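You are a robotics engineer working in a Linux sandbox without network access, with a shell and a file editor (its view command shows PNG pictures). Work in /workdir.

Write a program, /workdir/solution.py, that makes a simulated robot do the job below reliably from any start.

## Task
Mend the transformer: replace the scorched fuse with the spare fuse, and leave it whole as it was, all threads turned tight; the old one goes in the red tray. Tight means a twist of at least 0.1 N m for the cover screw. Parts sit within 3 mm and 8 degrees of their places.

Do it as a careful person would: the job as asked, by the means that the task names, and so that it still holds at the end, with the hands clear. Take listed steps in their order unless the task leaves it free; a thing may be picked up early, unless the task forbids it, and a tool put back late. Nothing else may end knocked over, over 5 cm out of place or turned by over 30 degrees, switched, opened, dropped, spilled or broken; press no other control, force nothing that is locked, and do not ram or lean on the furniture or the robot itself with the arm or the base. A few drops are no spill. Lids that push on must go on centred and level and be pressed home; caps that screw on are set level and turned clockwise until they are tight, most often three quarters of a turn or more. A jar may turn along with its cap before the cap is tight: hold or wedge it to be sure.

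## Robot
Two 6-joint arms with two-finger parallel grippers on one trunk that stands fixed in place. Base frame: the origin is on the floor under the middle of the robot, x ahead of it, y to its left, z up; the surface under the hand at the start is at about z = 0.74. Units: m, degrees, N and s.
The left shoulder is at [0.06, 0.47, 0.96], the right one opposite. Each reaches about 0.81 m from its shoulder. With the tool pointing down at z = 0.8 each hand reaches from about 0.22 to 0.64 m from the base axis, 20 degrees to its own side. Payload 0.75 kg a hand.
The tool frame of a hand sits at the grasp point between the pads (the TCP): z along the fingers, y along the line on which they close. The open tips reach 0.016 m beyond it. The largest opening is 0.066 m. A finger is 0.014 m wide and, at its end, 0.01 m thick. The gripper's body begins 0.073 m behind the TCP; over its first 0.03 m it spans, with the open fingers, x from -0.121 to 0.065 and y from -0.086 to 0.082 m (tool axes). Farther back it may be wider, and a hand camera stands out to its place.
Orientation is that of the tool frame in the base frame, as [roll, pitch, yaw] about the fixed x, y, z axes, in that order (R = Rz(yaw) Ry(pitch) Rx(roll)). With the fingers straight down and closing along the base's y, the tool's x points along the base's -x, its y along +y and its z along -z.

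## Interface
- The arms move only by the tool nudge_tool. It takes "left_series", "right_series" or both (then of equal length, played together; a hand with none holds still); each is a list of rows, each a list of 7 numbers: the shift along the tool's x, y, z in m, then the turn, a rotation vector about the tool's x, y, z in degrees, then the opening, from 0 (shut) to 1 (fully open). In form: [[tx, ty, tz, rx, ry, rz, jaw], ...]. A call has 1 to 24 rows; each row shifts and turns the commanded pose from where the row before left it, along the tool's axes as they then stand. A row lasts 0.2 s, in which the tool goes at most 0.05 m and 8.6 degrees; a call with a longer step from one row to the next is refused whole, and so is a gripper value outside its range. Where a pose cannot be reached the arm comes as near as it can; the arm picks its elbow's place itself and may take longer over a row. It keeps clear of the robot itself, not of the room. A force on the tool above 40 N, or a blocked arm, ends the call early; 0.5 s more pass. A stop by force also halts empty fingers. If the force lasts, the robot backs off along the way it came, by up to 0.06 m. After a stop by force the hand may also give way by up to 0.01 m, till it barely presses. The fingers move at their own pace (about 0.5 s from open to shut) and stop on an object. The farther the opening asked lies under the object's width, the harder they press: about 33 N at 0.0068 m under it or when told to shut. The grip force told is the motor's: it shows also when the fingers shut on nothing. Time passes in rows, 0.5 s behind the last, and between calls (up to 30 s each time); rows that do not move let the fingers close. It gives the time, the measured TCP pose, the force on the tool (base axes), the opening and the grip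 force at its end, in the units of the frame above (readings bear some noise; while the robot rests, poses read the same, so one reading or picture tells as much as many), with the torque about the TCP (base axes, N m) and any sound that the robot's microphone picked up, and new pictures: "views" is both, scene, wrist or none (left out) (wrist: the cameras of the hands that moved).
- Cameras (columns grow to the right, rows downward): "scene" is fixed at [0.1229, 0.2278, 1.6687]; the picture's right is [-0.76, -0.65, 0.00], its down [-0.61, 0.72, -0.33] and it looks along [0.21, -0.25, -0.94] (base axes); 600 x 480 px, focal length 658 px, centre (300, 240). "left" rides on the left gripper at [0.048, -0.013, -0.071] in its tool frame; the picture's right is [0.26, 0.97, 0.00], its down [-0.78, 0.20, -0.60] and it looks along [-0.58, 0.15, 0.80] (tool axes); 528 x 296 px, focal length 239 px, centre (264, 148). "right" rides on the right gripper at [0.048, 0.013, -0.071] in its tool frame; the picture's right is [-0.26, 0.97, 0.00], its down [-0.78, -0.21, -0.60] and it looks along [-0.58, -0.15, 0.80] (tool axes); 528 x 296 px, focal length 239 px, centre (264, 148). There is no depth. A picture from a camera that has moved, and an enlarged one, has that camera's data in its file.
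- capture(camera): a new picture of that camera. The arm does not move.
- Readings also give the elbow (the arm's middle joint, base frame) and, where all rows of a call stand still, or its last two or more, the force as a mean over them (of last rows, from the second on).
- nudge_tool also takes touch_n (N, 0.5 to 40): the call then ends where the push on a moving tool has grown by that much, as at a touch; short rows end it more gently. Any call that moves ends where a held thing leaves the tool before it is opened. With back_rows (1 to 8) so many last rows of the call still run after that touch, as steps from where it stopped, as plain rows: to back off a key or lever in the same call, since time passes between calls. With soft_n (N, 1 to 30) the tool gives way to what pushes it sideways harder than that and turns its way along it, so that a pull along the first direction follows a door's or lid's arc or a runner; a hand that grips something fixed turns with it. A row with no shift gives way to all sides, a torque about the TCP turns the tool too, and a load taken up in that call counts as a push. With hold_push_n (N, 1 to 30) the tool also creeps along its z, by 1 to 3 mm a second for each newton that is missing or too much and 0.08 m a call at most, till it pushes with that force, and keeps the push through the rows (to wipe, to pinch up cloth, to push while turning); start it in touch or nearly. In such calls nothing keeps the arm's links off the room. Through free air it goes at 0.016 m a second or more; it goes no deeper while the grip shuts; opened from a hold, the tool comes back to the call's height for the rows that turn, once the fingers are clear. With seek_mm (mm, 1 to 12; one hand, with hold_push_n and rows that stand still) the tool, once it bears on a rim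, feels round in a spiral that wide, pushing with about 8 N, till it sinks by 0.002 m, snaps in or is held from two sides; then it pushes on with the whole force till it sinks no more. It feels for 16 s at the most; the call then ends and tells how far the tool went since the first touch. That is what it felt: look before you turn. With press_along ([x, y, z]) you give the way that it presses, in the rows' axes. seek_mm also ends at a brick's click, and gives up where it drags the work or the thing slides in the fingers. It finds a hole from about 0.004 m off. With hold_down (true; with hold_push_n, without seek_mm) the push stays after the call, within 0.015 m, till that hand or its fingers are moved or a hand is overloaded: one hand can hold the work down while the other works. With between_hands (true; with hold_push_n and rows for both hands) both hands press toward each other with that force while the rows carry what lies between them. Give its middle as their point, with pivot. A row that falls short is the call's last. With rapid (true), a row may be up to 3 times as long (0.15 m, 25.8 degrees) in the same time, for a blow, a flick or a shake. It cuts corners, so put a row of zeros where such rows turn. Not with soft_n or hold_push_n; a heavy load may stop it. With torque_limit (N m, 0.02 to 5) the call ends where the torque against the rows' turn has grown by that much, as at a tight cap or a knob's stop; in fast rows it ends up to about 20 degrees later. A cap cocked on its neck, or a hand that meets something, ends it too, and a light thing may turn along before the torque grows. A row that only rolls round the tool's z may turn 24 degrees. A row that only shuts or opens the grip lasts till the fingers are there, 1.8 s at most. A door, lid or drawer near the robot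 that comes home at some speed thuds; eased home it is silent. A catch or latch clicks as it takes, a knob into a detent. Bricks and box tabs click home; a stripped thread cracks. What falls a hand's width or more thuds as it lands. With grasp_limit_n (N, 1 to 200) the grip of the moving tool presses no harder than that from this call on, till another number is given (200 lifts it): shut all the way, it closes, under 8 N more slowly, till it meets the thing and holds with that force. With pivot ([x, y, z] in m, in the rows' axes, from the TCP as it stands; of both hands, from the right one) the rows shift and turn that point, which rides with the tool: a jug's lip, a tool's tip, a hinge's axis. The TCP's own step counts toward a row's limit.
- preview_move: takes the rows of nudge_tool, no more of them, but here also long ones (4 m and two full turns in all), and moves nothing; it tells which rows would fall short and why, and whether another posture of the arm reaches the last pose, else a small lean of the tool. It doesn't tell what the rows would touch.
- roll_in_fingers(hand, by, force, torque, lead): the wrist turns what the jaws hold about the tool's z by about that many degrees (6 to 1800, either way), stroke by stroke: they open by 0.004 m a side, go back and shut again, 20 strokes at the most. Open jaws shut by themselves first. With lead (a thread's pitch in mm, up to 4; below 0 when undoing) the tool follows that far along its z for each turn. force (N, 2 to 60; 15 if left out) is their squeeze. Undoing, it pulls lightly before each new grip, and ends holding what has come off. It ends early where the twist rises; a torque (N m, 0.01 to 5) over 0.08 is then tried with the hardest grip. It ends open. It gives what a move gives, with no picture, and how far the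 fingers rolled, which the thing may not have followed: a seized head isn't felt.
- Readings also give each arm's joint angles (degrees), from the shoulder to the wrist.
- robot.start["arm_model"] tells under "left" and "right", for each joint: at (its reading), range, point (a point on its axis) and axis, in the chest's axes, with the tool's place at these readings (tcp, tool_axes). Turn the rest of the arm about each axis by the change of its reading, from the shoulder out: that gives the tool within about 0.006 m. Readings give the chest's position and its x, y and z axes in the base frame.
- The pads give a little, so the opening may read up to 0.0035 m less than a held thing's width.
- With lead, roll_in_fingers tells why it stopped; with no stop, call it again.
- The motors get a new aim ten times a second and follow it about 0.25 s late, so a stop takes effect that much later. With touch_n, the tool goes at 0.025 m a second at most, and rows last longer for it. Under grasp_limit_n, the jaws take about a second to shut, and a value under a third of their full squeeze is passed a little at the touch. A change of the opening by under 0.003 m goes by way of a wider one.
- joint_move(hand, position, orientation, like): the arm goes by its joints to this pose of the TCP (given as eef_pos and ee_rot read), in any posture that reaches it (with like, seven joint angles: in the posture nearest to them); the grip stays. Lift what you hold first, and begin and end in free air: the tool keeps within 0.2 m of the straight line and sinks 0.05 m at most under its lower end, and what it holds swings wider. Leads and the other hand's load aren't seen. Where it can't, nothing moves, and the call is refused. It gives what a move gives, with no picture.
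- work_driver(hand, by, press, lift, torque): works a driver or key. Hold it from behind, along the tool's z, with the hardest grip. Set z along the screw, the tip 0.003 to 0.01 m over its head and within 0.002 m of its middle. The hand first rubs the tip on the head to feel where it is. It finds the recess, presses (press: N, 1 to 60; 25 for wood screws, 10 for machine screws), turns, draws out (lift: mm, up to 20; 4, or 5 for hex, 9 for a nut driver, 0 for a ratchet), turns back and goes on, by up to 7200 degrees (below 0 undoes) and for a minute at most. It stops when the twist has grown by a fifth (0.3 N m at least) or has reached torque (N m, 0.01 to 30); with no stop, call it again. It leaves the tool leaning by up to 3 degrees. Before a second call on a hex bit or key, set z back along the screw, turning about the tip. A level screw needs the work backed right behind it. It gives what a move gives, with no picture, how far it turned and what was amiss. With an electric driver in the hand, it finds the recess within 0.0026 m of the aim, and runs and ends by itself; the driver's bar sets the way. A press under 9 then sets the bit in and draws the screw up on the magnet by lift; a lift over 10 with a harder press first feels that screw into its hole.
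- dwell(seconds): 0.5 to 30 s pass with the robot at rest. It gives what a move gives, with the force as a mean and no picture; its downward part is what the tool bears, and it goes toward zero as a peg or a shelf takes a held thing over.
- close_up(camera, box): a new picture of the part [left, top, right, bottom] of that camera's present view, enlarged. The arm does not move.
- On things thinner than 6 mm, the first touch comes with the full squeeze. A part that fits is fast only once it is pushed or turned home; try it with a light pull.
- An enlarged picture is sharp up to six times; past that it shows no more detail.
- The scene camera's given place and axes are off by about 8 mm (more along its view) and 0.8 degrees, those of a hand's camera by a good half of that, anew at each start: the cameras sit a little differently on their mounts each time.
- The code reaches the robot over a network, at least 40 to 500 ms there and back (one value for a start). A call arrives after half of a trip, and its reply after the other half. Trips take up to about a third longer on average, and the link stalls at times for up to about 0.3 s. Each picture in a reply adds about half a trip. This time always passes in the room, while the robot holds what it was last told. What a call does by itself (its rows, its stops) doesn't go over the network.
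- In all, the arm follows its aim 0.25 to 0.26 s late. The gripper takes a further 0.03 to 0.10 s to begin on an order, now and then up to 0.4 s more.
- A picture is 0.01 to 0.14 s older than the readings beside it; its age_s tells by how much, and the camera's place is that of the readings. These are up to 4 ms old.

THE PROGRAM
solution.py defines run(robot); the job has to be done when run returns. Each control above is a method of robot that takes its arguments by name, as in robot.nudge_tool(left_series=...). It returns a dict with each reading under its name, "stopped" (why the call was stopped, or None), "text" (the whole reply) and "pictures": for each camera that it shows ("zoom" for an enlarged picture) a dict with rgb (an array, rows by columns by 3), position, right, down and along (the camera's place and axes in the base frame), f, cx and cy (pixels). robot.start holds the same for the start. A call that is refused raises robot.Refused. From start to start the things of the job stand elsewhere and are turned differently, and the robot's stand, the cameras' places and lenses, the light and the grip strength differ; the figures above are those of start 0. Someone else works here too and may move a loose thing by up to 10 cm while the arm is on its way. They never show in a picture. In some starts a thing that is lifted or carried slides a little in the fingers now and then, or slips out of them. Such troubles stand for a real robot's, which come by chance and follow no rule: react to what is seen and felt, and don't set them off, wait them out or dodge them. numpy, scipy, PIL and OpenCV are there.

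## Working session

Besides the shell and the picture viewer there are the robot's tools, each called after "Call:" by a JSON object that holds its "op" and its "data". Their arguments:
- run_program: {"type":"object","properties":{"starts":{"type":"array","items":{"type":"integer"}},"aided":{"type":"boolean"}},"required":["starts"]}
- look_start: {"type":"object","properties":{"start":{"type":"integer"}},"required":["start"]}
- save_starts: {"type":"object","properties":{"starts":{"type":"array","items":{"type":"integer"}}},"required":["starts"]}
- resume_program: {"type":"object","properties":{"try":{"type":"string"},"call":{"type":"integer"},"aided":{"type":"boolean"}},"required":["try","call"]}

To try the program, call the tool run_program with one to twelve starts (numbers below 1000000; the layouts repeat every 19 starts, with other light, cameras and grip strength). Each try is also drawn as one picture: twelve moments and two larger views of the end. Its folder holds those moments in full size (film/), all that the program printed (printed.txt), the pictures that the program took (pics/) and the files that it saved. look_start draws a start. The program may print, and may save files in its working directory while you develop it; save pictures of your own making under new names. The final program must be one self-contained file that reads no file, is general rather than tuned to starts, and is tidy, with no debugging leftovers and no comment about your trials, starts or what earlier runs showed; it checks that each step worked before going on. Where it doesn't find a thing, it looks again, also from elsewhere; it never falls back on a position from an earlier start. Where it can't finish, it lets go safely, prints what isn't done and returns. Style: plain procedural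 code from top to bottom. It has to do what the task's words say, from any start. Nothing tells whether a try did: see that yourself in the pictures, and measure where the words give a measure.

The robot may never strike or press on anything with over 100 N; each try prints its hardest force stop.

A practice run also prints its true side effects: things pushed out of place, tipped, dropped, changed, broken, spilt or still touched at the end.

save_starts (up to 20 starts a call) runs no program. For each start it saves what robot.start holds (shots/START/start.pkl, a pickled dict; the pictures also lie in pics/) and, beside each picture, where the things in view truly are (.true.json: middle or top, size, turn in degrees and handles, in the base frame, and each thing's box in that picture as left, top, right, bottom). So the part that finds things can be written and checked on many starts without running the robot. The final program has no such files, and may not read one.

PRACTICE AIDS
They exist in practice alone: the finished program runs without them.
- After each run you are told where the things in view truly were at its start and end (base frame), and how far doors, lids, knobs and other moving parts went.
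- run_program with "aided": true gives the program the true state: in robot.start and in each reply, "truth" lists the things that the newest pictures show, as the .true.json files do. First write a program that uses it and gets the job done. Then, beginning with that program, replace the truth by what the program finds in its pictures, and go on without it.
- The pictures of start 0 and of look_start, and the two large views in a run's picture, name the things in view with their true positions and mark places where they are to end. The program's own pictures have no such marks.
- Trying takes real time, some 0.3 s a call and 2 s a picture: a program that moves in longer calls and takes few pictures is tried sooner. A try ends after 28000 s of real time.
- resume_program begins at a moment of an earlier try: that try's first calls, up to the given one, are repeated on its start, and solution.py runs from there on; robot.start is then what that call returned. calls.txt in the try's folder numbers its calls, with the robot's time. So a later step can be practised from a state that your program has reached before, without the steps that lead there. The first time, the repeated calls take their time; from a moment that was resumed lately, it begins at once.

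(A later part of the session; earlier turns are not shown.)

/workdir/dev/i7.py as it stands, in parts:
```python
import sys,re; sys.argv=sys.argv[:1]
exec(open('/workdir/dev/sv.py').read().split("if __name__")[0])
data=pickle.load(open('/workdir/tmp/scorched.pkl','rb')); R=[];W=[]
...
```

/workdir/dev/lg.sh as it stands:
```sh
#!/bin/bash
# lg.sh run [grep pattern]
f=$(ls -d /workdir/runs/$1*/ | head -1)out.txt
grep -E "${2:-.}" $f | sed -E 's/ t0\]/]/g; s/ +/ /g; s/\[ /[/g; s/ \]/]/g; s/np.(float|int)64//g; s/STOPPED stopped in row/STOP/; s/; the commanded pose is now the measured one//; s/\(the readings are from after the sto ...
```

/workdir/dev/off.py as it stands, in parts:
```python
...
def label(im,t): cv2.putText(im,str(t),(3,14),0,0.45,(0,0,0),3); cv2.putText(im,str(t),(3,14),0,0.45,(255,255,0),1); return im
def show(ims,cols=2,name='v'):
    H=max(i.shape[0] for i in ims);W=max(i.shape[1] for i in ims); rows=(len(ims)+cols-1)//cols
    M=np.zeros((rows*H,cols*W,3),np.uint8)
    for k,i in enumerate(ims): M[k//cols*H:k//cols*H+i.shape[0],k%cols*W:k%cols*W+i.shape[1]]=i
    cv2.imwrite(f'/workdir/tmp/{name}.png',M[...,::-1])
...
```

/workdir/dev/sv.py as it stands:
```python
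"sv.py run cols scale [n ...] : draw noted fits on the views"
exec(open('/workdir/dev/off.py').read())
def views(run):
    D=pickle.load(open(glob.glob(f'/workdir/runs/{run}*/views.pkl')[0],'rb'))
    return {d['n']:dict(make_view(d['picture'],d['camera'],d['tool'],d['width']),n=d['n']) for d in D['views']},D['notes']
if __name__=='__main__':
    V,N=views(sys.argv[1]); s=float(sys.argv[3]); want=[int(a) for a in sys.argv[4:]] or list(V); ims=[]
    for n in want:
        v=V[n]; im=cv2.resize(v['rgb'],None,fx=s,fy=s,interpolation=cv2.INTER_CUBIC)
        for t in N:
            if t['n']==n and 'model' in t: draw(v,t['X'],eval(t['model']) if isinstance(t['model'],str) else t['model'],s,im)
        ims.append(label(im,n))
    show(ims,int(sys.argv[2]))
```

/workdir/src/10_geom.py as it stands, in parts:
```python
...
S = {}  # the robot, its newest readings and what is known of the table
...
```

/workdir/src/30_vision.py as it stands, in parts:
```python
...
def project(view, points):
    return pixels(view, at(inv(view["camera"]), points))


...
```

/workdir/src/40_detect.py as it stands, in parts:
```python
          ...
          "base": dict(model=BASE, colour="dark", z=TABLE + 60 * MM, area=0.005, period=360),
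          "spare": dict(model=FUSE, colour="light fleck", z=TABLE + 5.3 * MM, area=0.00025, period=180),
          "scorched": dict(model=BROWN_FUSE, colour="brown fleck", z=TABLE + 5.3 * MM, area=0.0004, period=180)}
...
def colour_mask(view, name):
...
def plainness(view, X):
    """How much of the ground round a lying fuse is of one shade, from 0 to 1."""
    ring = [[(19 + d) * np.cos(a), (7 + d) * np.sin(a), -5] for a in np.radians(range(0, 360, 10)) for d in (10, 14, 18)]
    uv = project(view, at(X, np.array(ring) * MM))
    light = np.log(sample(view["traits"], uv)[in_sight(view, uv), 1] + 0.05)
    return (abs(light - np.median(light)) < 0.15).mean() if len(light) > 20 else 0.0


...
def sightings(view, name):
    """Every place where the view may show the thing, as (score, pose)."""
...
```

Call:
{"op": "run_program", "data": {"starts": [256,252,253,255,258,261,248,247], "aided": true}}

```text
start 256: the program ran to its end; ended at 1195 s after 453 calls; force stops 4, the hardest at 52 N; side effects: none; picture: runs/081_start256/film.png
truly, at the start (base frame, m): transformer base middle [0.314, -0.186, 0.768], turned -79.0 degrees; blue transformer cover middle [0.312, -0.172, 0.772], turned -79.0 degrees; spare fuse middle [0.265, 0.098, 0.764], turned -105.0 degrees; cover screw middle [0.312, -0.172, 0.796], turned -79.0 degrees; red tray top [0.404, 0.005, 0.744], turned -35.0 degrees; orange screwdriver middle [0.291, -0.383, 0.85], turned -68.0 degrees; red tray middle [0.404, 0.005, 0.752], turned -35.0 degrees; wooden fuse rest middle [0.261, 0.08, 0.751], turned -105.0 degrees; wooden tool stand middle [0.289, -0.378, 0.773], turned -62.0 degrees; transformer leaflet middle [0.659, -0.128, 0.873], turned -82.0 degrees
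truly, at the end (base frame, m): transformer base middle [0.315, -0.186, 0.768], turned -79.0 degrees; blue transformer cover middle [0.312, -0.172, 0.772], turned -79.0 degrees; spare fuse middle [0.545, -0.046, 0.745], turned -82.0 degrees; cover screw middle [0.312, -0.172, 0.796], turned -79.0 degrees; red tray top [0.404, 0.008, 0.744], turned -35.0 degrees; orange screwdriver middle [0.291, -0.383, 0.85], turned -68.0 degrees; wooden tool stand middle [0.289, -0.378, 0.773], turned -62.0 degrees; wooden fuse rest middle [0.26, 0.081, 0.751], turned -104.0 degrees; cream cord switch middle [0.47, 0.6, 0.748], turned -20.0 degrees
fetch: the right arm was stopped on its way: stopped in row 18 (right hand): the force on the tool passed its limit at 41 N (the readings are from after the stop); the commanded pose is now the measured one
fetch: cannot get a good look at the spare
fetch: something beside the spare fuse is in the fingers' way
fetch: the right arm was stopped on its way: stopped in row 11 (right hand): the force on the tool passed its limit at 50 N (the readings are from after the stop); the commanded pose is now the measured one
fetch: the right arm was stopped on its way: stopped in row 8 (right hand): the force on the tool passed its limit at 52 N (the readings are from after the stop); the commanded pose is now the measured one
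fetch: cannot get a good look at the spare
Not done: fetch; hem; fetch

start 252: the program ran to its end; ended at 721 s after 270 calls; force stops 14, the hardest at 62 N; side effects: none; picture: runs/081_start252/film.png
truly, at the start (base frame, m): transformer base middle [0.529, -0.142, 0.768], turned -79.0 degrees; blue transformer cover middle [0.526, -0.128, 0.772], turned -79.0 degrees; spare fuse middle [0.369, 0.029, 0.764], turned -69.0 degrees; cover screw middle [0.526, -0.128, 0.796], turned -79.0 degrees; red tray top [0.54, 0.08, 0.744], turned -90.0 degrees; orange screwdriver middle [0.43, -0.324, 0.85], turned -134.0 degrees; wooden fuse rest middle [0.376, 0.012, 0.751], turned -69.0 degrees; wooden tool stand middle [0.433, -0.32, 0.773], turned -128.0 degrees; red tray middle [0.54, 0.08, 0.752], turned -90.0 degrees
truly, at the end (base frame, m): transformer base middle [0.542, -0.135, 0.768], turned -76.0 degrees; blue transformer cover middle [0.539, -0.122, 0.772], turned -76.0 degrees; spare fuse middle [0.492, -0.173, 0.745], turned 100.0 degrees; cover screw middle [0.539, -0.122, 0.796], turned -76.0 degrees; red tray top [0.54, 0.08, 0.744], turned -90.0 degrees; orange screwdriver middle [0.43, -0.324, 0.85], turned -134.0 degrees; wooden tool stand middle [0.433, -0.32, 0.773], turned -128.0 degrees
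fetch: something beside the spare fuse is in the fingers' way
fetch: the fingers missed the spare fuse
fetch: something beside the spare fuse is in the fingers' way
fetch: something beside the spare fuse is in the fingers' way
fetch: cannot get a good look at the spare
fetch: the spare is not where it was
Not done: fetch; hem; fetch

start 253: the program ran to its end; ended at 1198 s after 588 calls; force stops 10, the hardest at 51 N; side effects: none; picture: runs/081_start253/film.png
truly, at the start (base frame, m): transformer base middle [0.356, -0.281, 0.768], turned -75.0 degrees; blue transformer cover middle [0.353, -0.268, 0.772], turned -75.0 degrees; spare fuse middle [0.402, 0.047, 0.764], turned -105.0 degrees; cover screw middle [0.353, -0.268, 0.796], turned -75.0 degrees; red tray top [0.451, -0.096, 0.744], turned -19.0 degrees; orange screwdriver middle [0.506, -0.328, 0.85], turned -71.0 degrees; wooden fuse rest middle [0.398, 0.03, 0.751], turned -105.0 degrees; red tray middle [0.451, -0.096, 0.752], turned -19.0 degrees; wooden tool stand middle [0.504, -0.323, 0.773], turned -65.0 degrees
truly, at the end (base frame, m): transformer base middle [0.363, -0.284, 0.768], turned -76.0 degrees; blue transformer cover middle [0.36, -0.27, 0.772], turned -76.0 degrees; spare fuse middle [0.447, 0.059, 0.745], turned 91.0 degrees; cover screw middle [0.36, -0.27, 0.796], turned -76.0 degrees; red tray top [0.453, -0.094, 0.744], turned -23.0 degrees; orange screwdriver middle [0.506, -0.328, 0.85], turned -71.0 degrees; wooden tool stand middle [0.504, -0.323, 0.773], turned -65.0 degrees; brown mailer right inner wall middle [0.395, 0.581, 0.741], turned to 0.0 degrees (shut 90.0, open 0.0); brown mailer right wall top middle [0.395, 0.62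, 0.741], turned to 0.0 degrees (shut 90.0, open 0.0); cream cord switch middle [0.52, 0.5, 0.748], turned -20.0 degrees; brown mailer right front ear middle [0.298, 0.672, 0.741], turned to -0.0 degrees (shut 90.0, open 0.0)
truly, parts that move: brown mailer right inner wall turns from 90 (shut) to 0 (open) degrees: 0 at the start, 0 to 0 on the way, 0 at the end; brown mailer right wall top turns from 90 (shut) to 0 (open) degrees: 0 at the start, 0 to 0 on the way, 0 at the end; brown mailer right front ear turns from 90 (shut) to 0 (open) degrees: -0 at the start, -0 to -0 on the way, -0 at the end; brown mailer right outer wall turns from 90 (shut) to 0 (open) degrees: -0 at the start, -0 to -0 on the way, -0 at the end; brown mailer right back ear turns from 90 (shut) to 0 (open) degrees: 0 at the start, 0 to 0 on the way, 0 at the end; brown mailer right lid wing turns from 90 (shut) to 0 (open) degrees: 0 at the start, 0 to 0 on the way, 0 at the end
fetch: the spare is not where it was
fetch: cannot find the spare
fetch: something beside the spare fuse is in the fingers' way
fetch: the fingers missed the spare fuse
fetch: something beside the spare fuse is in the fingers' way
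fetch: the fingers missed the spare fuse
fetch: the fingers missed the spare fuse
fetch: the fingers missed the spare fuse
fetch: the fingers missed the spare fuse
fetch: the fingers missed the spare fuse
fetch: the fingers missed the spare fuse
fetch: the fingers missed the spare fuse
Not done: fetch

start 255: the program ran to its end; ended at 399 s after 207 calls; force stops 0; side effects: none; picture: runs/081_start255/film.png
truly, at the start (base frame, m): transformer base middle [0.295, -0.054, 0.768], turned -95.0 degrees; blue transformer cover middle [0.296, -0.04, 0.772], turned -95.0 degrees; spare fuse middle [0.425, 0.104, 0.764], turned -76.0 degrees; cover screw middle [0.296, -0.04, 0.796], turned -95.0 degrees; red tray top [0.412, -0.072, 0.744], turned 70.0 degrees; orange screwdriver middle [0.376, -0.316, 0.85], turned -84.0 degrees; wooden fuse rest middle [0.43, 0.087, 0.751], turned -76.0 degrees; wooden tool stand middle [0.375, -0.311, 0.773], turned -78.0 degrees; red tray middle [0.412, -0.072, 0.752], turned 70.0 degrees; transformer leaflet middle [0.74, -0.047, 0.873], turned -85.0 degrees
truly, at the end (base frame, m): transformer base middle [0.295, -0.054, 0.768], turned -95.0 degrees; blue transformer cover middle [0.296, -0.04, 0.772], turned -95.0 degrees; spare fuse middle [0.364, 0.103, 0.745], turned -25.0 degrees; cover screw middle [0.296, -0.04, 0.796], turned -95.0 degrees; orange screwdriver middle [0.376, -0.316, 0.85], turned -84.0 degrees; wooden tool stand middle [0.375, -0.311, 0.773], turned -78.0 degrees
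hem: the spare is not where it was
hem: the fingers missed the spare fuse
hem: the fingers missed the spare fuse
hem: the fingers missed the spare fuse
hem: the fingers missed the spare fuse
hem: the fingers missed the spare fuse

start 258: the program ran to its end; ended at 672 s after 261 calls; force stops 3, the hardest at 40 N; side effects: none; picture: runs/081_start258/film.png
truly, at the start (base frame, m): transformer base middle [0.451, -0.101, 0.768], turned -116.0 degrees; blue transformer cover middle [0.457, -0.089, 0.772], turned -116.0 degrees; spare fuse middle [0.34, 0.084, 0.764], turned -98.0 degrees; cover screw middle [0.457, -0.089, 0.796], turned -116.0 degrees; red tray top [0.321, -0.056, 0.744], turned 91.0 degrees; orange screwdriver middle [0.464, -0.275, 0.85], turned -129.0 degrees; wooden tool stand middle [0.467, -0.271, 0.773], turned -123.0 degrees; wooden fuse rest middle [0.339, 0.066, 0.751], turned -98.0 degrees; red tray middle [0.321, -0.056, 0.752], turned 91.0 degrees
truly, at the end (base frame, m): transformer base middle [0.451, -0.101, 0.768], turned -116.0 degrees; blue transformer cover middle [0.457, -0.089, 0.772], turned -116.0 degrees; spare fuse middle [0.373, -0.033, 0.745], turned -90.0 degrees; cover screw middle [0.457, -0.089, 0.796], turned -116.0 degrees; red tray top [0.321, -0.056, 0.744], turned 91.0 degrees; orange screwdriver middle [0.464, -0.275, 0.85], turned -129.0 degrees; wooden tool stand middle [0.467, -0.271, 0.773], turned -123.0 degrees; wooden fuse rest middle [0.34, 0.068, 0.751], turned -99.0 degrees; red tray middle [0.321, -0.056, 0.752], turned 91.0 degrees
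truly, parts that move: brown mailer right inner wall turns from 90 (shut) to 0 (open) degrees: 0 at the start, 0 to 0 on the way, 0 at the end; brown mailer right wall top turns from 90 (shut) to 0 (open) degrees: 0 at the start, 0 to 0 on the way, 0 at the end; brown mailer right outer wall turns from 90 (shut) to 0 (open) degrees: -0 at the start, -0 to -0 on the way, -0 at the end; brown mailer right front ear turns from 90 (shut) to 0 (open) degrees: -0 at the start, -0 to -0 on the way, -0 at the end
fetch: cannot find the spare
fetch: cannot find the spare
fetch: cannot find the spare
fetch: cannot find the spare
fetch: the fingers missed the spare fuse
fetch: something beside the spare fuse is in the fingers' way
Not done: fetch; hem; fetch; hem; fetch

start 261: the program ran to its end; ended at 734 s after 299 calls; force stops 0; side effects: none; picture: runs/081_start261/film.png
truly, at the start (base frame, m): transformer base middle [0.408, -0.093, 0.768], turned -114.0 degrees; blue transformer cover middle [0.414, -0.08, 0.772], turned -114.0 degrees; spare fuse middle [0.403, 0.129, 0.764], turned -84.0 degrees; cover screw middle [0.414, -0.08, 0.796], turned -114.0 degrees; red tray top [0.274, 0.178, 0.744], turned -1.0 degrees; orange screwdriver middle [0.43, -0.301, 0.85], turned -122.0 degrees; wooden tool stand middle [0.433, -0.296, 0.773], turned -116.0 degrees; red tray middle [0.274, 0.178, 0.752], turned -1.0 degrees; wooden fuse rest middle [0.406, 0.112, 0.751], turned -84.0 degrees; transformer leaflet middle [0.674, -0.036, 0.873], turned -109.0 degrees
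truly, at the end (base frame, m): transformer base middle [0.408, -0.093, 0.768], turned -114.0 degrees; blue transformer cover middle [0.414, -0.08, 0.772], turned -114.0 degrees; cover screw middle [0.414, -0.08, 0.796], turned -114.0 degrees; red tray top [0.274, 0.178, 0.744], turned -1.0 degrees; orange screwdriver middle [0.43, -0.301, 0.85], turned -122.0 degrees; wooden tool stand middle [0.433, -0.296, 0.773], turned -116.0 degrees; red tray middle [0.274, 0.178, 0.752], turned -1.0 degrees; wooden fuse rest middle [0.406, 0.112, 0.751], turned -84.0 degrees; cream cord switch middle [0.47, 0.6, 0.748], turned -20.0 degrees
truly, parts that move: brown mailer right inner wall turns from 90 (shut) to 0 (open) degrees: 0 at the start, 0 to 0 on the way, 0 at the end; brown mailer right wall top turns from 90 (shut) to 0 (open) degrees: 0 at the start, 0 to 0 on the way, 0 at the end; brown mailer right outer wall turns from 90 (shut) to 0 (open) degrees: -0 at the start, -0 to -0 on the way, -0 at the end
fetch: the fingers missed the spare fuse
fetch: the spare is not where it was
fetch: cannot get a good look at the spare
fetch: cannot get a good look at the spare
fetch: cannot get a good look at the spare
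fetch: the spare is not where it was
Not done: fetch; hem; fetch

start 248: the program ran to its end; ended at 270 s after 160 calls; force stops 4, the hardest at 58 N; side effects: none; picture: runs/081_start248/film.png
truly, at the start (base frame, m): transformer base middle [0.313, -0.034, 0.768], turned -12.0 degrees; blue transformer cover middle [0.299, -0.031, 0.772], turned -12.0 degrees; spare fuse middle [0.318, 0.114, 0.764], turned -97.0 degrees; cover screw middle [0.299, -0.031, 0.796], turned -12.0 degrees; red tray top [0.44, 0.13, 0.744], turned -90.0 degrees; red tray middle [0.44, 0.13, 0.752], turned -90.0 degrees; orange screwdriver middle [0.471, -0.287, 0.85], turned -90.0 degrees; wooden fuse rest middle [0.317, 0.096, 0.751], turned -97.0 degrees; wooden tool stand middle [0.471, -0.282, 0.773], turned -84.0 degrees; transformer leaflet middle [0.701, -0.036, 0.873], turned -82.0 degrees
truly, at the end (base frame, m): transformer base middle [0.313, -0.034, 0.768], turned -12.0 degrees; blue transformer cover middle [0.299, -0.031, 0.772], turned -12.0 degrees; spare fuse middle [0.309, -0.184, 0.745], turned 24.0 degrees; cover screw middle [0.299, -0.031, 0.796], turned -12.0 degrees; red tray top [0.44, 0.13, 0.744], turned -90.0 degrees; orange screwdriver middle [0.471, -0.287, 0.85], turned -90.0 degrees; wooden tool stand middle [0.471, -0.282, 0.773], turned -84.0 degrees; wooden fuse rest middle [0.315, 0.096, 0.751], turned -95.0 degrees; red tray middle [0.44, 0.13, 0.752], turned -90.0 degrees

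start 247: the program ran to its end; ended at 987 s after 410 calls; force stops 1, the hardest at 44 N; side effects: none; picture: runs/081_start247/film.png
truly, at the start (base frame, m): transformer base middle [0.259, -0.012, 0.768], turned -103.0 degrees; blue transformer cover middle [0.262, 0.002, 0.772], turned -103.0 degrees; spare fuse middle [0.212, 0.216, 0.764], turned -86.0 degrees; cover screw middle [0.262, 0.002, 0.796], turned -103.0 degrees; red tray top [0.369, -0.012, 0.744], turned 95.0 degrees; orange screwdriver middle [0.416, -0.214, 0.85], turned -70.0 degrees; wooden tool stand middle [0.414, -0.21, 0.773], turned -65.0 degrees; red tray middle [0.369, -0.012, 0.752], turned 95.0 degrees; wooden fuse rest middle [0.214, 0.198, 0.751], turned -86.0 degrees; transformer leaflet middle [0.616, 0.048, 0.873], turned -91.0 degrees
truly, at the end (base frame, m): transformer base middle [0.259, -0.012, 0.768], turned -103.0 degrees; blue transformer cover middle [0.262, 0.002, 0.772], turned -103.0 degrees; spare fuse middle [0.287, -0.044, 0.745], turned 77.0 degrees; cover screw middle [0.262, 0.002, 0.796], turned -103.0 degrees; red tray top [0.35, -0.015, 0.744], turned 97.0 degrees; orange screwdriver middle [0.416, -0.214, 0.85], turned -70.0 degrees; wooden fuse rest middle [0.245, 0.199, 0.751], turned -85.0 degrees; wooden tool stand middle [0.414, -0.21, 0.773], turned -65.0 degrees
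truly, parts that move: brown mailer right inner wall turns from 90 (shut) to 0 (open) degrees: 0 at the start, 0 to 0 on the way, 0 at the end; brown mailer right wall top turns from 90 (shut) to 0 (open) degrees: 0 at the start, 0 to 0 on the way, 0 at the end; brown mailer right back ear turns from 90 (shut) to 0 (open) degrees: 0 at the start, 0 to 0 on the way, 0 at the end; brown mailer right outer wall turns from 90 (shut) to 0 (open) degrees: -0 at the start, -0 to -0 on the way, -0 at the end
fetch: cannot get a good look at the spare
fetch: cannot find the spare
fetch: cannot find the spare
fetch: the spare is not where it was
fetch: the spare is not where it was
fetch: cannot find the spare
Not done: fetch; hem; fetch
```

```bash
cd /workdir; for s in 248 255 258 252; do echo == $s; dev/lg.sh 081_start$s "HEM|hemmed|FETCHED|TROUBLE|at fuse|shut|STOP|recognise spare|laid" 135 | sed -E 's/\[cover.*//' | head -34; done
```

```text
== 248
27 t64 at fuse [.18 .2 -1.78] F=[-5.9, -11.4, 2.5] Tz=0.06 w=26.1 
29 t66 at fuse [-1.44 .16 -1.89] F=[-2.7, -5.1, 3.3] Tz=0.05 w=26.1 
31 t69 at fuse [-1.9 -1.53 -.46] F=[.0, .3, 3.2] Tz=0.02 w=26.1 
33 t71 at fuse [.91 .29 .72] F=[-.6, -1.8, 2.5] Tz=-.05 w=26.1 
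34 t73 shut F=[1.3, 3.9, 2.9] Tz=0.04 w=8.8 
40 t82 laid [.2 1.5 3.2 .4 .1 -.] F=[-1.2, -.7, 6.6] Tz=0.02 w=8.8 
43 t85 HEM tray -.726
43 t85 HEM cover .038
47 t92 recognise spare [(0.88), (0.5), (0.3), (0.07), (0.03), (0.0)] [.32 -.19 .73]
54 t100 at fuse [-.93 .48 -.02] F=[1.3, 2.6, 9.3] Tz=-.06 w=51.5 
55 t102 shut F=[1.6, 1.4, 8.2] Tz=0.0 w=36.7 
59 t111 STOP 2 (right hand): the force on the tool passed its limit at 46 N 
60 t112 STOP 3 (right hand): the force on the tool passed its limit at 52 N 
61 t114 STOP 4 (right hand): the force on the tool passed its limit at 47 N 
62 t115 STOP 5 (right hand): the force on the tool passed its limit at 58 N 
63 t117 laid [-8.2 1.7 60.2 .4 2.1 4.1] F=[-3.3, -5.1, 6.7] Tz=0.14 w=36.7 
66 t120 HEMMED [spare [.331, -.156, .745] y-10 t76] 
68 t124 recognise spare [(0.83), (0.25), (0.24), (0.05), (0.0), (0.0)] [.33 -.16 .73]
70 t128 recognise spare [(1.05), (0.22), (0.03), (0.0), (0.0), (0.0)] [.33 -.16 .74]
70 t128 hemmed .07 .091 .368
78 t138 at fuse [-.33 -.54 -1.35] F=[-1.5, -3.0, 4.2] Tz=0.01 w=26.7 
79 t139 shut F=[-1.2, -3.7, 3.1] Tz=-.06 w=9.2 
81 t140 FETCHED [spare [.33, -.157, .785] y-11 t68] [tray [.44, .13, .752] y-90] [rest [.315, .096, .751] y-95] 
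87 t152 laid [-.2 .1 .4 .2 -.1 -.2] F=[-4.7, -5.0, 2.9] Tz=-.03 w=9.2 
90 t155 HEM rest .002
94 t162 recognise spare [(0.87), (0.46), (0.29), (0.14), (0.04), (0.0)] [.32 -.19 .74]
101 t172 at fuse [-2.89 -.34 -.19] F=[-5.9, -7.6, 6.4] Tz=-.11 w=51.2 
103 t174 at fuse [-1.54 1.37 -1.09] F=[-5.6, -5.9, 5.0] Tz=-.01 w=51.6 
105 t175 at fuse [-1.65 1.91 -1.31] F=[-.1, -3.1, 13.9] Tz=-.14 w=50.5 
107 t177 at fuse [-1.79 1.61 -1.01] F=[-4.6, -10.9, 12.1] Tz=-.2 w=51.2 
109 t180 shut F=[-1.3, -9.3, 12.0] Tz=-.06 w=36.8 
115 t194 laid [-.6 -1.4 .1 .1 .3 .3] F=[.8, .0, 8.6] Tz=-.03 w=36.8 
118 t198 HEMMED [spare [.274, .065, .745] y-97 t63] [rest [.315, .096, .751] y-95]
120 t202 recognise spare [(0.75), (0.26), (0.0), (0.0), (0.0), (0.0)] [.28 .07 .74]
== 255
26 t58 at fuse [-1.95 -.85 -.79] F=[2.0, -3.1, 3.4] Tz=0.06 w=26.1 
28 t60 at fuse [1.31 -.93 2.35] F=[-4.6, 5.6, 2.4] Tz=-.02 w=26.1 
29 t62 shut F=[.9, .0, 2.4] Tz=0.08 w=8.7 
35 t72 laid [.1 -. 3.5 -.1 .1 .3] F=[-3.0, 3.0, 8.5] Tz=-.02 w=8.8 
38 t75 HEM tray .038
43 t85 recognise spare [(0.49), (0.48), (0.45), (0.23), (0.21), (0.0)] [.41 .04 .74]
55 t109 recognise spare [(0.65), (0.56), (0.56), (0.56), (0.47), (0.45)] [.41 .07 .75]
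57 t125 recognise spare [(0.47), (0.4), (0.33), (0.22), (0.16), (0.1)] [.4 .05 .74]
69 t147 recognise spare [(0.66), (0.63), (0.53), (0.46), (0.41), (0.41)] [.41 .07 .75]
71 t163 recognise spare [(0.66), (0.66), (0.26), (0.06), (0.02), (0.0)] [.4 .05 .74]
73 t170 TROUBLE hem the spare is not where it was 
75 t174 HEM cover .022
79 t180 recognise spare [(0.32), (0.15), (0.13), (0.02), (0.02), (0.0)] [.39 .08 .75]
91 t204 recognise spare [(0.72), (0.55), (0.49), (0.48), (0.47), (0.46)] [.4 .11 .75]
93 t224 recognise spare [(0.74), (0.74), (0.74), (0.31), (0.25), (0.0)] [.36 .1 .74]
101 t235 at fuse [4.28 1.99 -27.94] F=[4.5, 9.3, .7] Tz=0.01 w=50.9 
103 t237 at fuse [9.51 1.96 -26.27] F=[3.2, 8.1, -.2] Tz=0.02 w=50.9 
105 t238 at fuse [10.24 1.33 -25.43] F=[3.0, 6.4, .8] Tz=0.03 w=50.9 
107 t240 at fuse [14.43 2.47 -21.85] F=[-6.9, -14.0, -.5] Tz=-.01 w=50.9 
109 t243 shut F=[4.9, 11.3, -.5] Tz=-.04 w=0.0 
109 t243 TROUBLE hem the fingers missed the spare fuse 
111 t247 HEM rest -.642
111 t247 HEM tray .038
115 t255 recognise spare [(0.89), (0.88), (0.4), (0.34), (0.08), (0.01)] [.37 .1 .74]
123 t266 at fuse [3.9 .5 -30.68] F=[-9.5, -15.7, 2.0] Tz=-.01 w=51.1 
125 t271 at fuse [21.34 1.29 -15.67] F=[-1.4, -1.6, 1.2] Tz=-.04 w=51.1 
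127 t272 at fuse [21.41 1.28 -15.47] F=[-.2, -1.7, 1.7] Tz=-.03 w=51.1 
129 t274 at fuse [22.93 1.38 -10.64] F=[4.9, 10.6, -.9] Tz=-.03 w=51.1 
131 t277 shut F=[-2.7, -4.8, -2.5] Tz=-.02 w=0.0 
131 t277 TROUBLE hem the fingers missed the spare fuse 
133 t280 HEM cover .028
137 t288 recognise spare [(0.87), (0.87), (0.52), (0.37), (0.34), (0.03)] [.37 .1 .74]
145 t298 at fuse [5.62 -.68 -24.13] F=[-4.3, -9.9, -.9] Tz=0.03 w=50.8 
148 t304 at fuse [17.5 -.77 -4.38] F=[-1.1, -1.9, -.8] Tz=-.03 w=50.8 
== 258
25 t60 at fuse [-.16 .41 -2.57] F=[-3.2, -5.7, 4.6] Tz=0.02 w=25.9 
27 t62 at fuse [2.35 .17 4.27] F=[4.3, 8.3, .6] Tz=-.01 w=25.9 
29 t64 at fuse [-.43 -1.36 1.77] F=[-7.4, -14.1, 3.0] Tz=-.04 w=25.9 
30 t66 shut F=[.3, 1.7, 3.2] Tz=-.04 w=8.7 
36 t76 laid [1.3 1. 3.9 .1 -. -.] F=[-2.8, -1.5, 6.0] Tz=0.0 w=8.7 
39 t80 HEM tray .026
43 t88 recognise spare [(0.89), (0.57), (0.44), (0.26), (0.25), (0.17)] [.3 -.19 .73]
50 t101 at fuse [.64 .98 -2.8] F=[-4.1, -4.2, 3.9] Tz=0.02 w=51.7 
52 t102 at fuse [-.04 1.74 -1.03] F=[-2.1, -1.2, 3.2] Tz=-.07 w=51.7 
53 t105 shut F=[-1.7, -2.1, 6.3] Tz=-.09 w=36.6 
59 t114 laid [-1.2 -2.2 . .1 .1 -.] F=[-5.8, -7.5, 6.7] Tz=0.01 w=36.6 
62 t118 HEMMED [spare [.373, -.033, .745] y-89 t9] [tray [.321, -.056, .752] y91]
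64 t122 recognise spare [(0.46), (0.34), (0.32), (0.31), (0.24), (0.09)] [.37 -.03 .74]
76 t145 recognise spare [(0.5), (0.47), (0.43), (0.41), (0.41), (0.4)] [.2 .15 .75]
78 t165 recognise spare [(0.31), (0.09), (0.0), (0.0), (0.0), (0.0)] [.17 .09 .74]
90 t187 recognise spare [(0.42), (0.41), (0.39), (0.38), (0.34), (0.31)] [.55 .58 .75]
101 t222 recognise spare [(0.44), (0.42), (0.41), (0.4), (0.37), (0.36)] [.28 -.17 .75]
101 t222 TROUBLE fetch cannot find the spare 
103 t244 recognise spare [(0.18), (0.0), (0.0), (0.0), (0.0), (0.0)] [.45 .37 .74]
115 t266 recognise spare [(0.42), (0.39), (0.36), (0.35), (0.35), (0.35)] [.62 .11 .75]
126 t300 recognise spare [(0.47), (0.42), (0.41), (0.37), (0.36), (0.34)] [.27 .01 .75]
137 t335 recognise spare [(0.44), (0.44), (0.42), (0.42), (0.42), (0.4)] [.11 .33 .75]
137 t335 TROUBLE fetch cannot find the spare 
139 t357 recognise spare [(0.27), (0.0), (0.0), (0.0), (0.0)] [.45 .37 .74]
151 t378 recognise spare [(0.47), (0.43), (0.41), (0.41), (0.4), (0.36)] [.54 .57 .75]
162 t412 recognise spare [(0.46), (0.44), (0.42), (0.4), (0.39), (0.37)] [.27 .01 .75]
162 t412 TROUBLE fetch cannot find the spare 
164 t436 recognise spare [(0.33), (0.25), (0.0)] [.15 .29 .75]
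176 t458 recognise spare [(0.56), (0.55), (0.44), (0.43), (0.42), (0.4)] [.2 .05 .75]
178 t477 recognise spare [(0.27), (0.0), (0.0), (0.0)] [.38 -.05 .75]
190 t498 recognise spare [(0.46), (0.46), (0.42), (0.4), (0.39), (0.37)] [.38 -.06 .75]
201 t532 recognise spare [(0.46), (0.4), (0.38), (0.36), (0.34), (0.34)] [.27 .01 .75]
212 t566 recognise spare [(0.58), (0.53), (0.41), (0.4), (0.39), (0.39)] [.38 -.05 .74]
212 t566 TROUBLE fetch cannot find the spare 
== 252
27 t50 at fuse [-.73 .84 -1.31] F=[-6.9, -13.8, 3.6] Tz=-.03 w=25.9 
28 t52 shut F=[-8.7, -15.6, 1.5] Tz=0.02 w=8.9 
34 t62 laid [2.2 -1. 2.2 -.2 -.7 .1] F=[-6.1, -5.6, 8.1] Tz=0.07 w=8.9 
37 t66 HEM tray -.717
37 t66 HEM cover .037
41 t73 recognise spare [(0.69), (0.23), (0.16), (0.0), (0.0), (0.0)] [.38 -.15 .74]
48 t84 at fuse [-1.48 -.46 -.67] F=[-3.3, -3.0, 3.2] Tz=0.05 w=50.9 
49 t86 shut F=[-6.2, -6.2, 4.3] Tz=-.08 w=36.6 
57 t101 laid [-.9 -1.5 21.8 -.3 .3 -1.] F=[11.8, 8.2, 3.7] Tz=-.13 w=36.6 
60 t104 HEMMED [spare [.492, -.173, .745] y100 t8] 
62 t109 recognise spare [(0.54), (0.54), (0.18), (0.18), (0.16), (0.09)] [.47 -.16 .74]
62 t109 hemmed -.007 .013 .494
66 t122 STOP 2 (right hand): the force on the tool passed its limit at 42 N 
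69 t126 STOP 3 (right hand): the force on the tool passed its limit at 57 N 
70 t126 at fuse [-5.7 -.64 -21.8] F=[-5.2, -3.8, 3.2] Tz=0.06 w=52.1 
72 t130 at fuse [-5.7 .34 -20.94] F=[-18.3, -15.3, 23.1] Tz=0.37 w=51.4 
72 t130 TROUBLE fetch something beside the spare fuse is in the fingers' way 
76 t135 recognise spare [(0.62), (0.47), (0.28), (0.21), (0.19), (0.13)] [.47 -.16 .74]
76 t135 hemmed -.006 .011 .493
79 t143 STOP 2 (right hand): the force on the tool passed its limit at 62 N 
80 t145 STOP 3 (right hand): the force on the tool passed its limit at 47 N 
81 t146 STOP 3 (right hand): the force on the tool passed its limit at 51 N 
83 t148 STOP 6 (right hand): the force on the tool passed its limit at 46 N 
84 t148 at fuse [-14.62 -12.53 -61.49] F=[-2.3, -1.9, .0] Tz=0.01 w=25.8 
86 t156 STOP 7 (right hand): the force on the tool passed its limit at 40 N 
87 t156 at fuse [-15.24 -14.99 -60.89] F=[2.9, 2.4, 1.0] Tz=-.01 w=28.3 
89 t164 STOP 8 (right hand): the force on the tool passed its limit at 40 N 
90 t164 at fuse [-15.68 -17.05 -60.68] F=[3.0, 3.3, .3] Tz=-.01 w=28.5 
92 t172 STOP 11 (right hand): the force on the tool passed its limit at 40 N 
93 t172 at fuse [-15.85 -18.39 -60.55] F=[2.1, 2.1, 4.6] Tz=-.03 w=27.9 
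95 t181 STOP 13 (right hand): the force on the tool passed its limit at 40 N 
96 t182 shut F=[-5.7, -2.3, 2.2] Tz=-.07 w=0.1 
110 t205 recognise spare [(0.69), (0.48), (0.47), (0.47), (0.47), (0.43)] [.45 -.15 .74]
110 t205 TROUBLE fetch the fingers missed the spare fuse 
```

```bash
cd /workdir; cat > dev/s4.py <<'E'
import sys; sys.argv=sys.argv[:1]
exec(open('/workdir/dev/sv.py').read().split("if __name__")[0])
S['place']={}
ims=[]
for run,ns in (('081_start255',(43,57,71,93)),('081_start258',(64,)),('081_start252',(62,)),('081_start248',(120,))):
    V,N=views(run)
    for n in ns:
        v=V[n]; m=colour_mask(v,'light fleck'); ss=sorted(sightings(v,'spare'),key=lambda s:-s[0])[:3]
        im=v['rgb'].copy(); 
        for s,X in ss:
            u=project(v,X[:3,3]); cv2.putText(im,f'{s:.2f}/{plainness(v,X):.2f}',(int(u[0])+8,int(u[1])),0,0.4,(255,0,255))
        e=cv2.morphologyEx(m.astype(np.uint8),cv2.MORPH_GRADIENT,np.ones((2,2),np.uint8))>0; im[e]=(0,255,0)
        ims.append(label(im[:230,60:470].copy(),f'{run[9:]} {n}'))
show(ims,3)
E
python3 dev/s4.py; for s in 256 253 261 247 248; do echo == $s; dev/lg.sh 081_start$s "HEM |HEMMED|hemmed|FETCHED|TROUBLE" 100 | sed -E 's/\[cover.*//; s/\[tray.*//' | head -17; done
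```

```text
== 256
36 t85 HEM tray .026
63 t127 HEMMED [spare [.383, -.053, .745] y-36 t9] 
65 t131 hemmed -.003 .017 .376
103 t190 FETCHED [spare [.428, -.156, .784] y-135 t22] 
111 t205 HEM cover .039
136 t245 HEMMED [spare [.545, -.046, .745] y-82 t81] 
182 t403 hemmed -.002 -.006 .411
183 t411 TROUBLE fetch the right arm was stopped on its way: stopped in row 18 (right hand): the for
252 t604 TROUBLE fetch cannot get a good look at the spare 
296 t752 hemmed .019 -.01 .408
304 t766 TROUBLE fetch something beside the spare fuse is in the fingers' way 
338 t866 hemmed .016 -.001 .429
353 t897 TROUBLE fetch the right arm was stopped on its way: stopped in row 11 (right hand): the for
383 t1009 hemmed .014 -.016 .406
384 t1016 TROUBLE fetch the right arm was stopped on its way: stopped in row 8 (right hand): the for
453 t1195 TROUBLE fetch cannot get a good look at the spare 
== 253
54 t112 HEM tray .037
76 t151 HEMMED [spare [.46, -.142, .745] y-20 t13] 
109 t257 hemmed .188 .19 .703
112 t266 TROUBLE fetch the spare is not where it was 
189 t470 TROUBLE fetch cannot find the spare 
216 t560 hemmed -.013 .005 .485
224 t575 TROUBLE fetch something beside the spare fuse is in the fingers' way 
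228 t580 hemmed -.014 .005 .479
258 t633 TROUBLE fetch the fingers missed the spare fuse 
260 t652 hemmed .005 .024 .477
270 t668 TROUBLE fetch something beside the spare fuse is in the fingers' way 
274 t674 hemmed .005 .024 .48
308 t727 FETCHED [spare [.366, -.441, .788] y-171 t134] 
315 t738 HEM cover .038
337 t776 HEMMED [spare [.301, -.237, .745] y105 t99] 
343 t798 hemmed -.009 .011 .379
359 t829 TROUBLE fetch the fingers missed the spare fuse 
== 261
35 t67 HEM tray -.692
35 t67 HEM cover .038
58 t109 HEMMED [spare [.448, -.096, .745] y65 t9] 
60 t113 hemmed -.011 .009 .459
73 t132 TROUBLE fetch the fingers missed the spare fuse 
103 t204 hemmed -.012 .008 .458
119 t236 TROUBLE fetch the spare is not where it was 
177 t396 TROUBLE fetch cannot get a good look at the spare 
235 t555 TROUBLE fetch cannot get a good look at the spare 
279 t692 TROUBLE fetch cannot get a good look at the spare 
283 t701 hemmed -.011 .009 .46
299 t734 TROUBLE fetch the spare is not where it was 
== 247
64 t110 HEM tray .037
88 t151 HEMMED [spare [.416, .013, .745] y95 t9] 
90 t155 hemmed -.015 .002 .403
126 t209 FETCHED [spare [.33, .225, .788] y130 t9] 
134 t222 HEM cover .006
157 t258 HEMMED [spare [.287, -.044, .745] y77 t10] 
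257 t552 TROUBLE fetch cannot get a good look at the spare 
307 t701 TROUBLE fetch cannot find the spare 
332 t776 TROUBLE fetch cannot find the spare 
350 t838 hemmed .198 .172 .603
366 t866 TROUBLE fetch the spare is not where it was 
370 t893 hemmed .184 .176 .597
372 t899 TROUBLE fetch the spare is not where it was 
410 t987 TROUBLE fetch cannot find the spare 
== 248
43 t85 HEM tray -.726
43 t85 HEM cover .038
66 t120 HEMMED [spare [.331, -.156, .745] y-10 t76] 
70 t128 hemmed .07 .091 .368
81 t140 FETCHED [spare [.33, -.157, .785] y-11 t68] 
90 t155 HEM rest .002
118 t198 HEMMED [spare [.274, .065, .745] y-97 t63] [rest [.315, .096, .751] y-95]
120 t202 hemmed -.012 .008 .291
150 t252 FETCHED [spare [.303, -.188, .784] y25 t69] 
```

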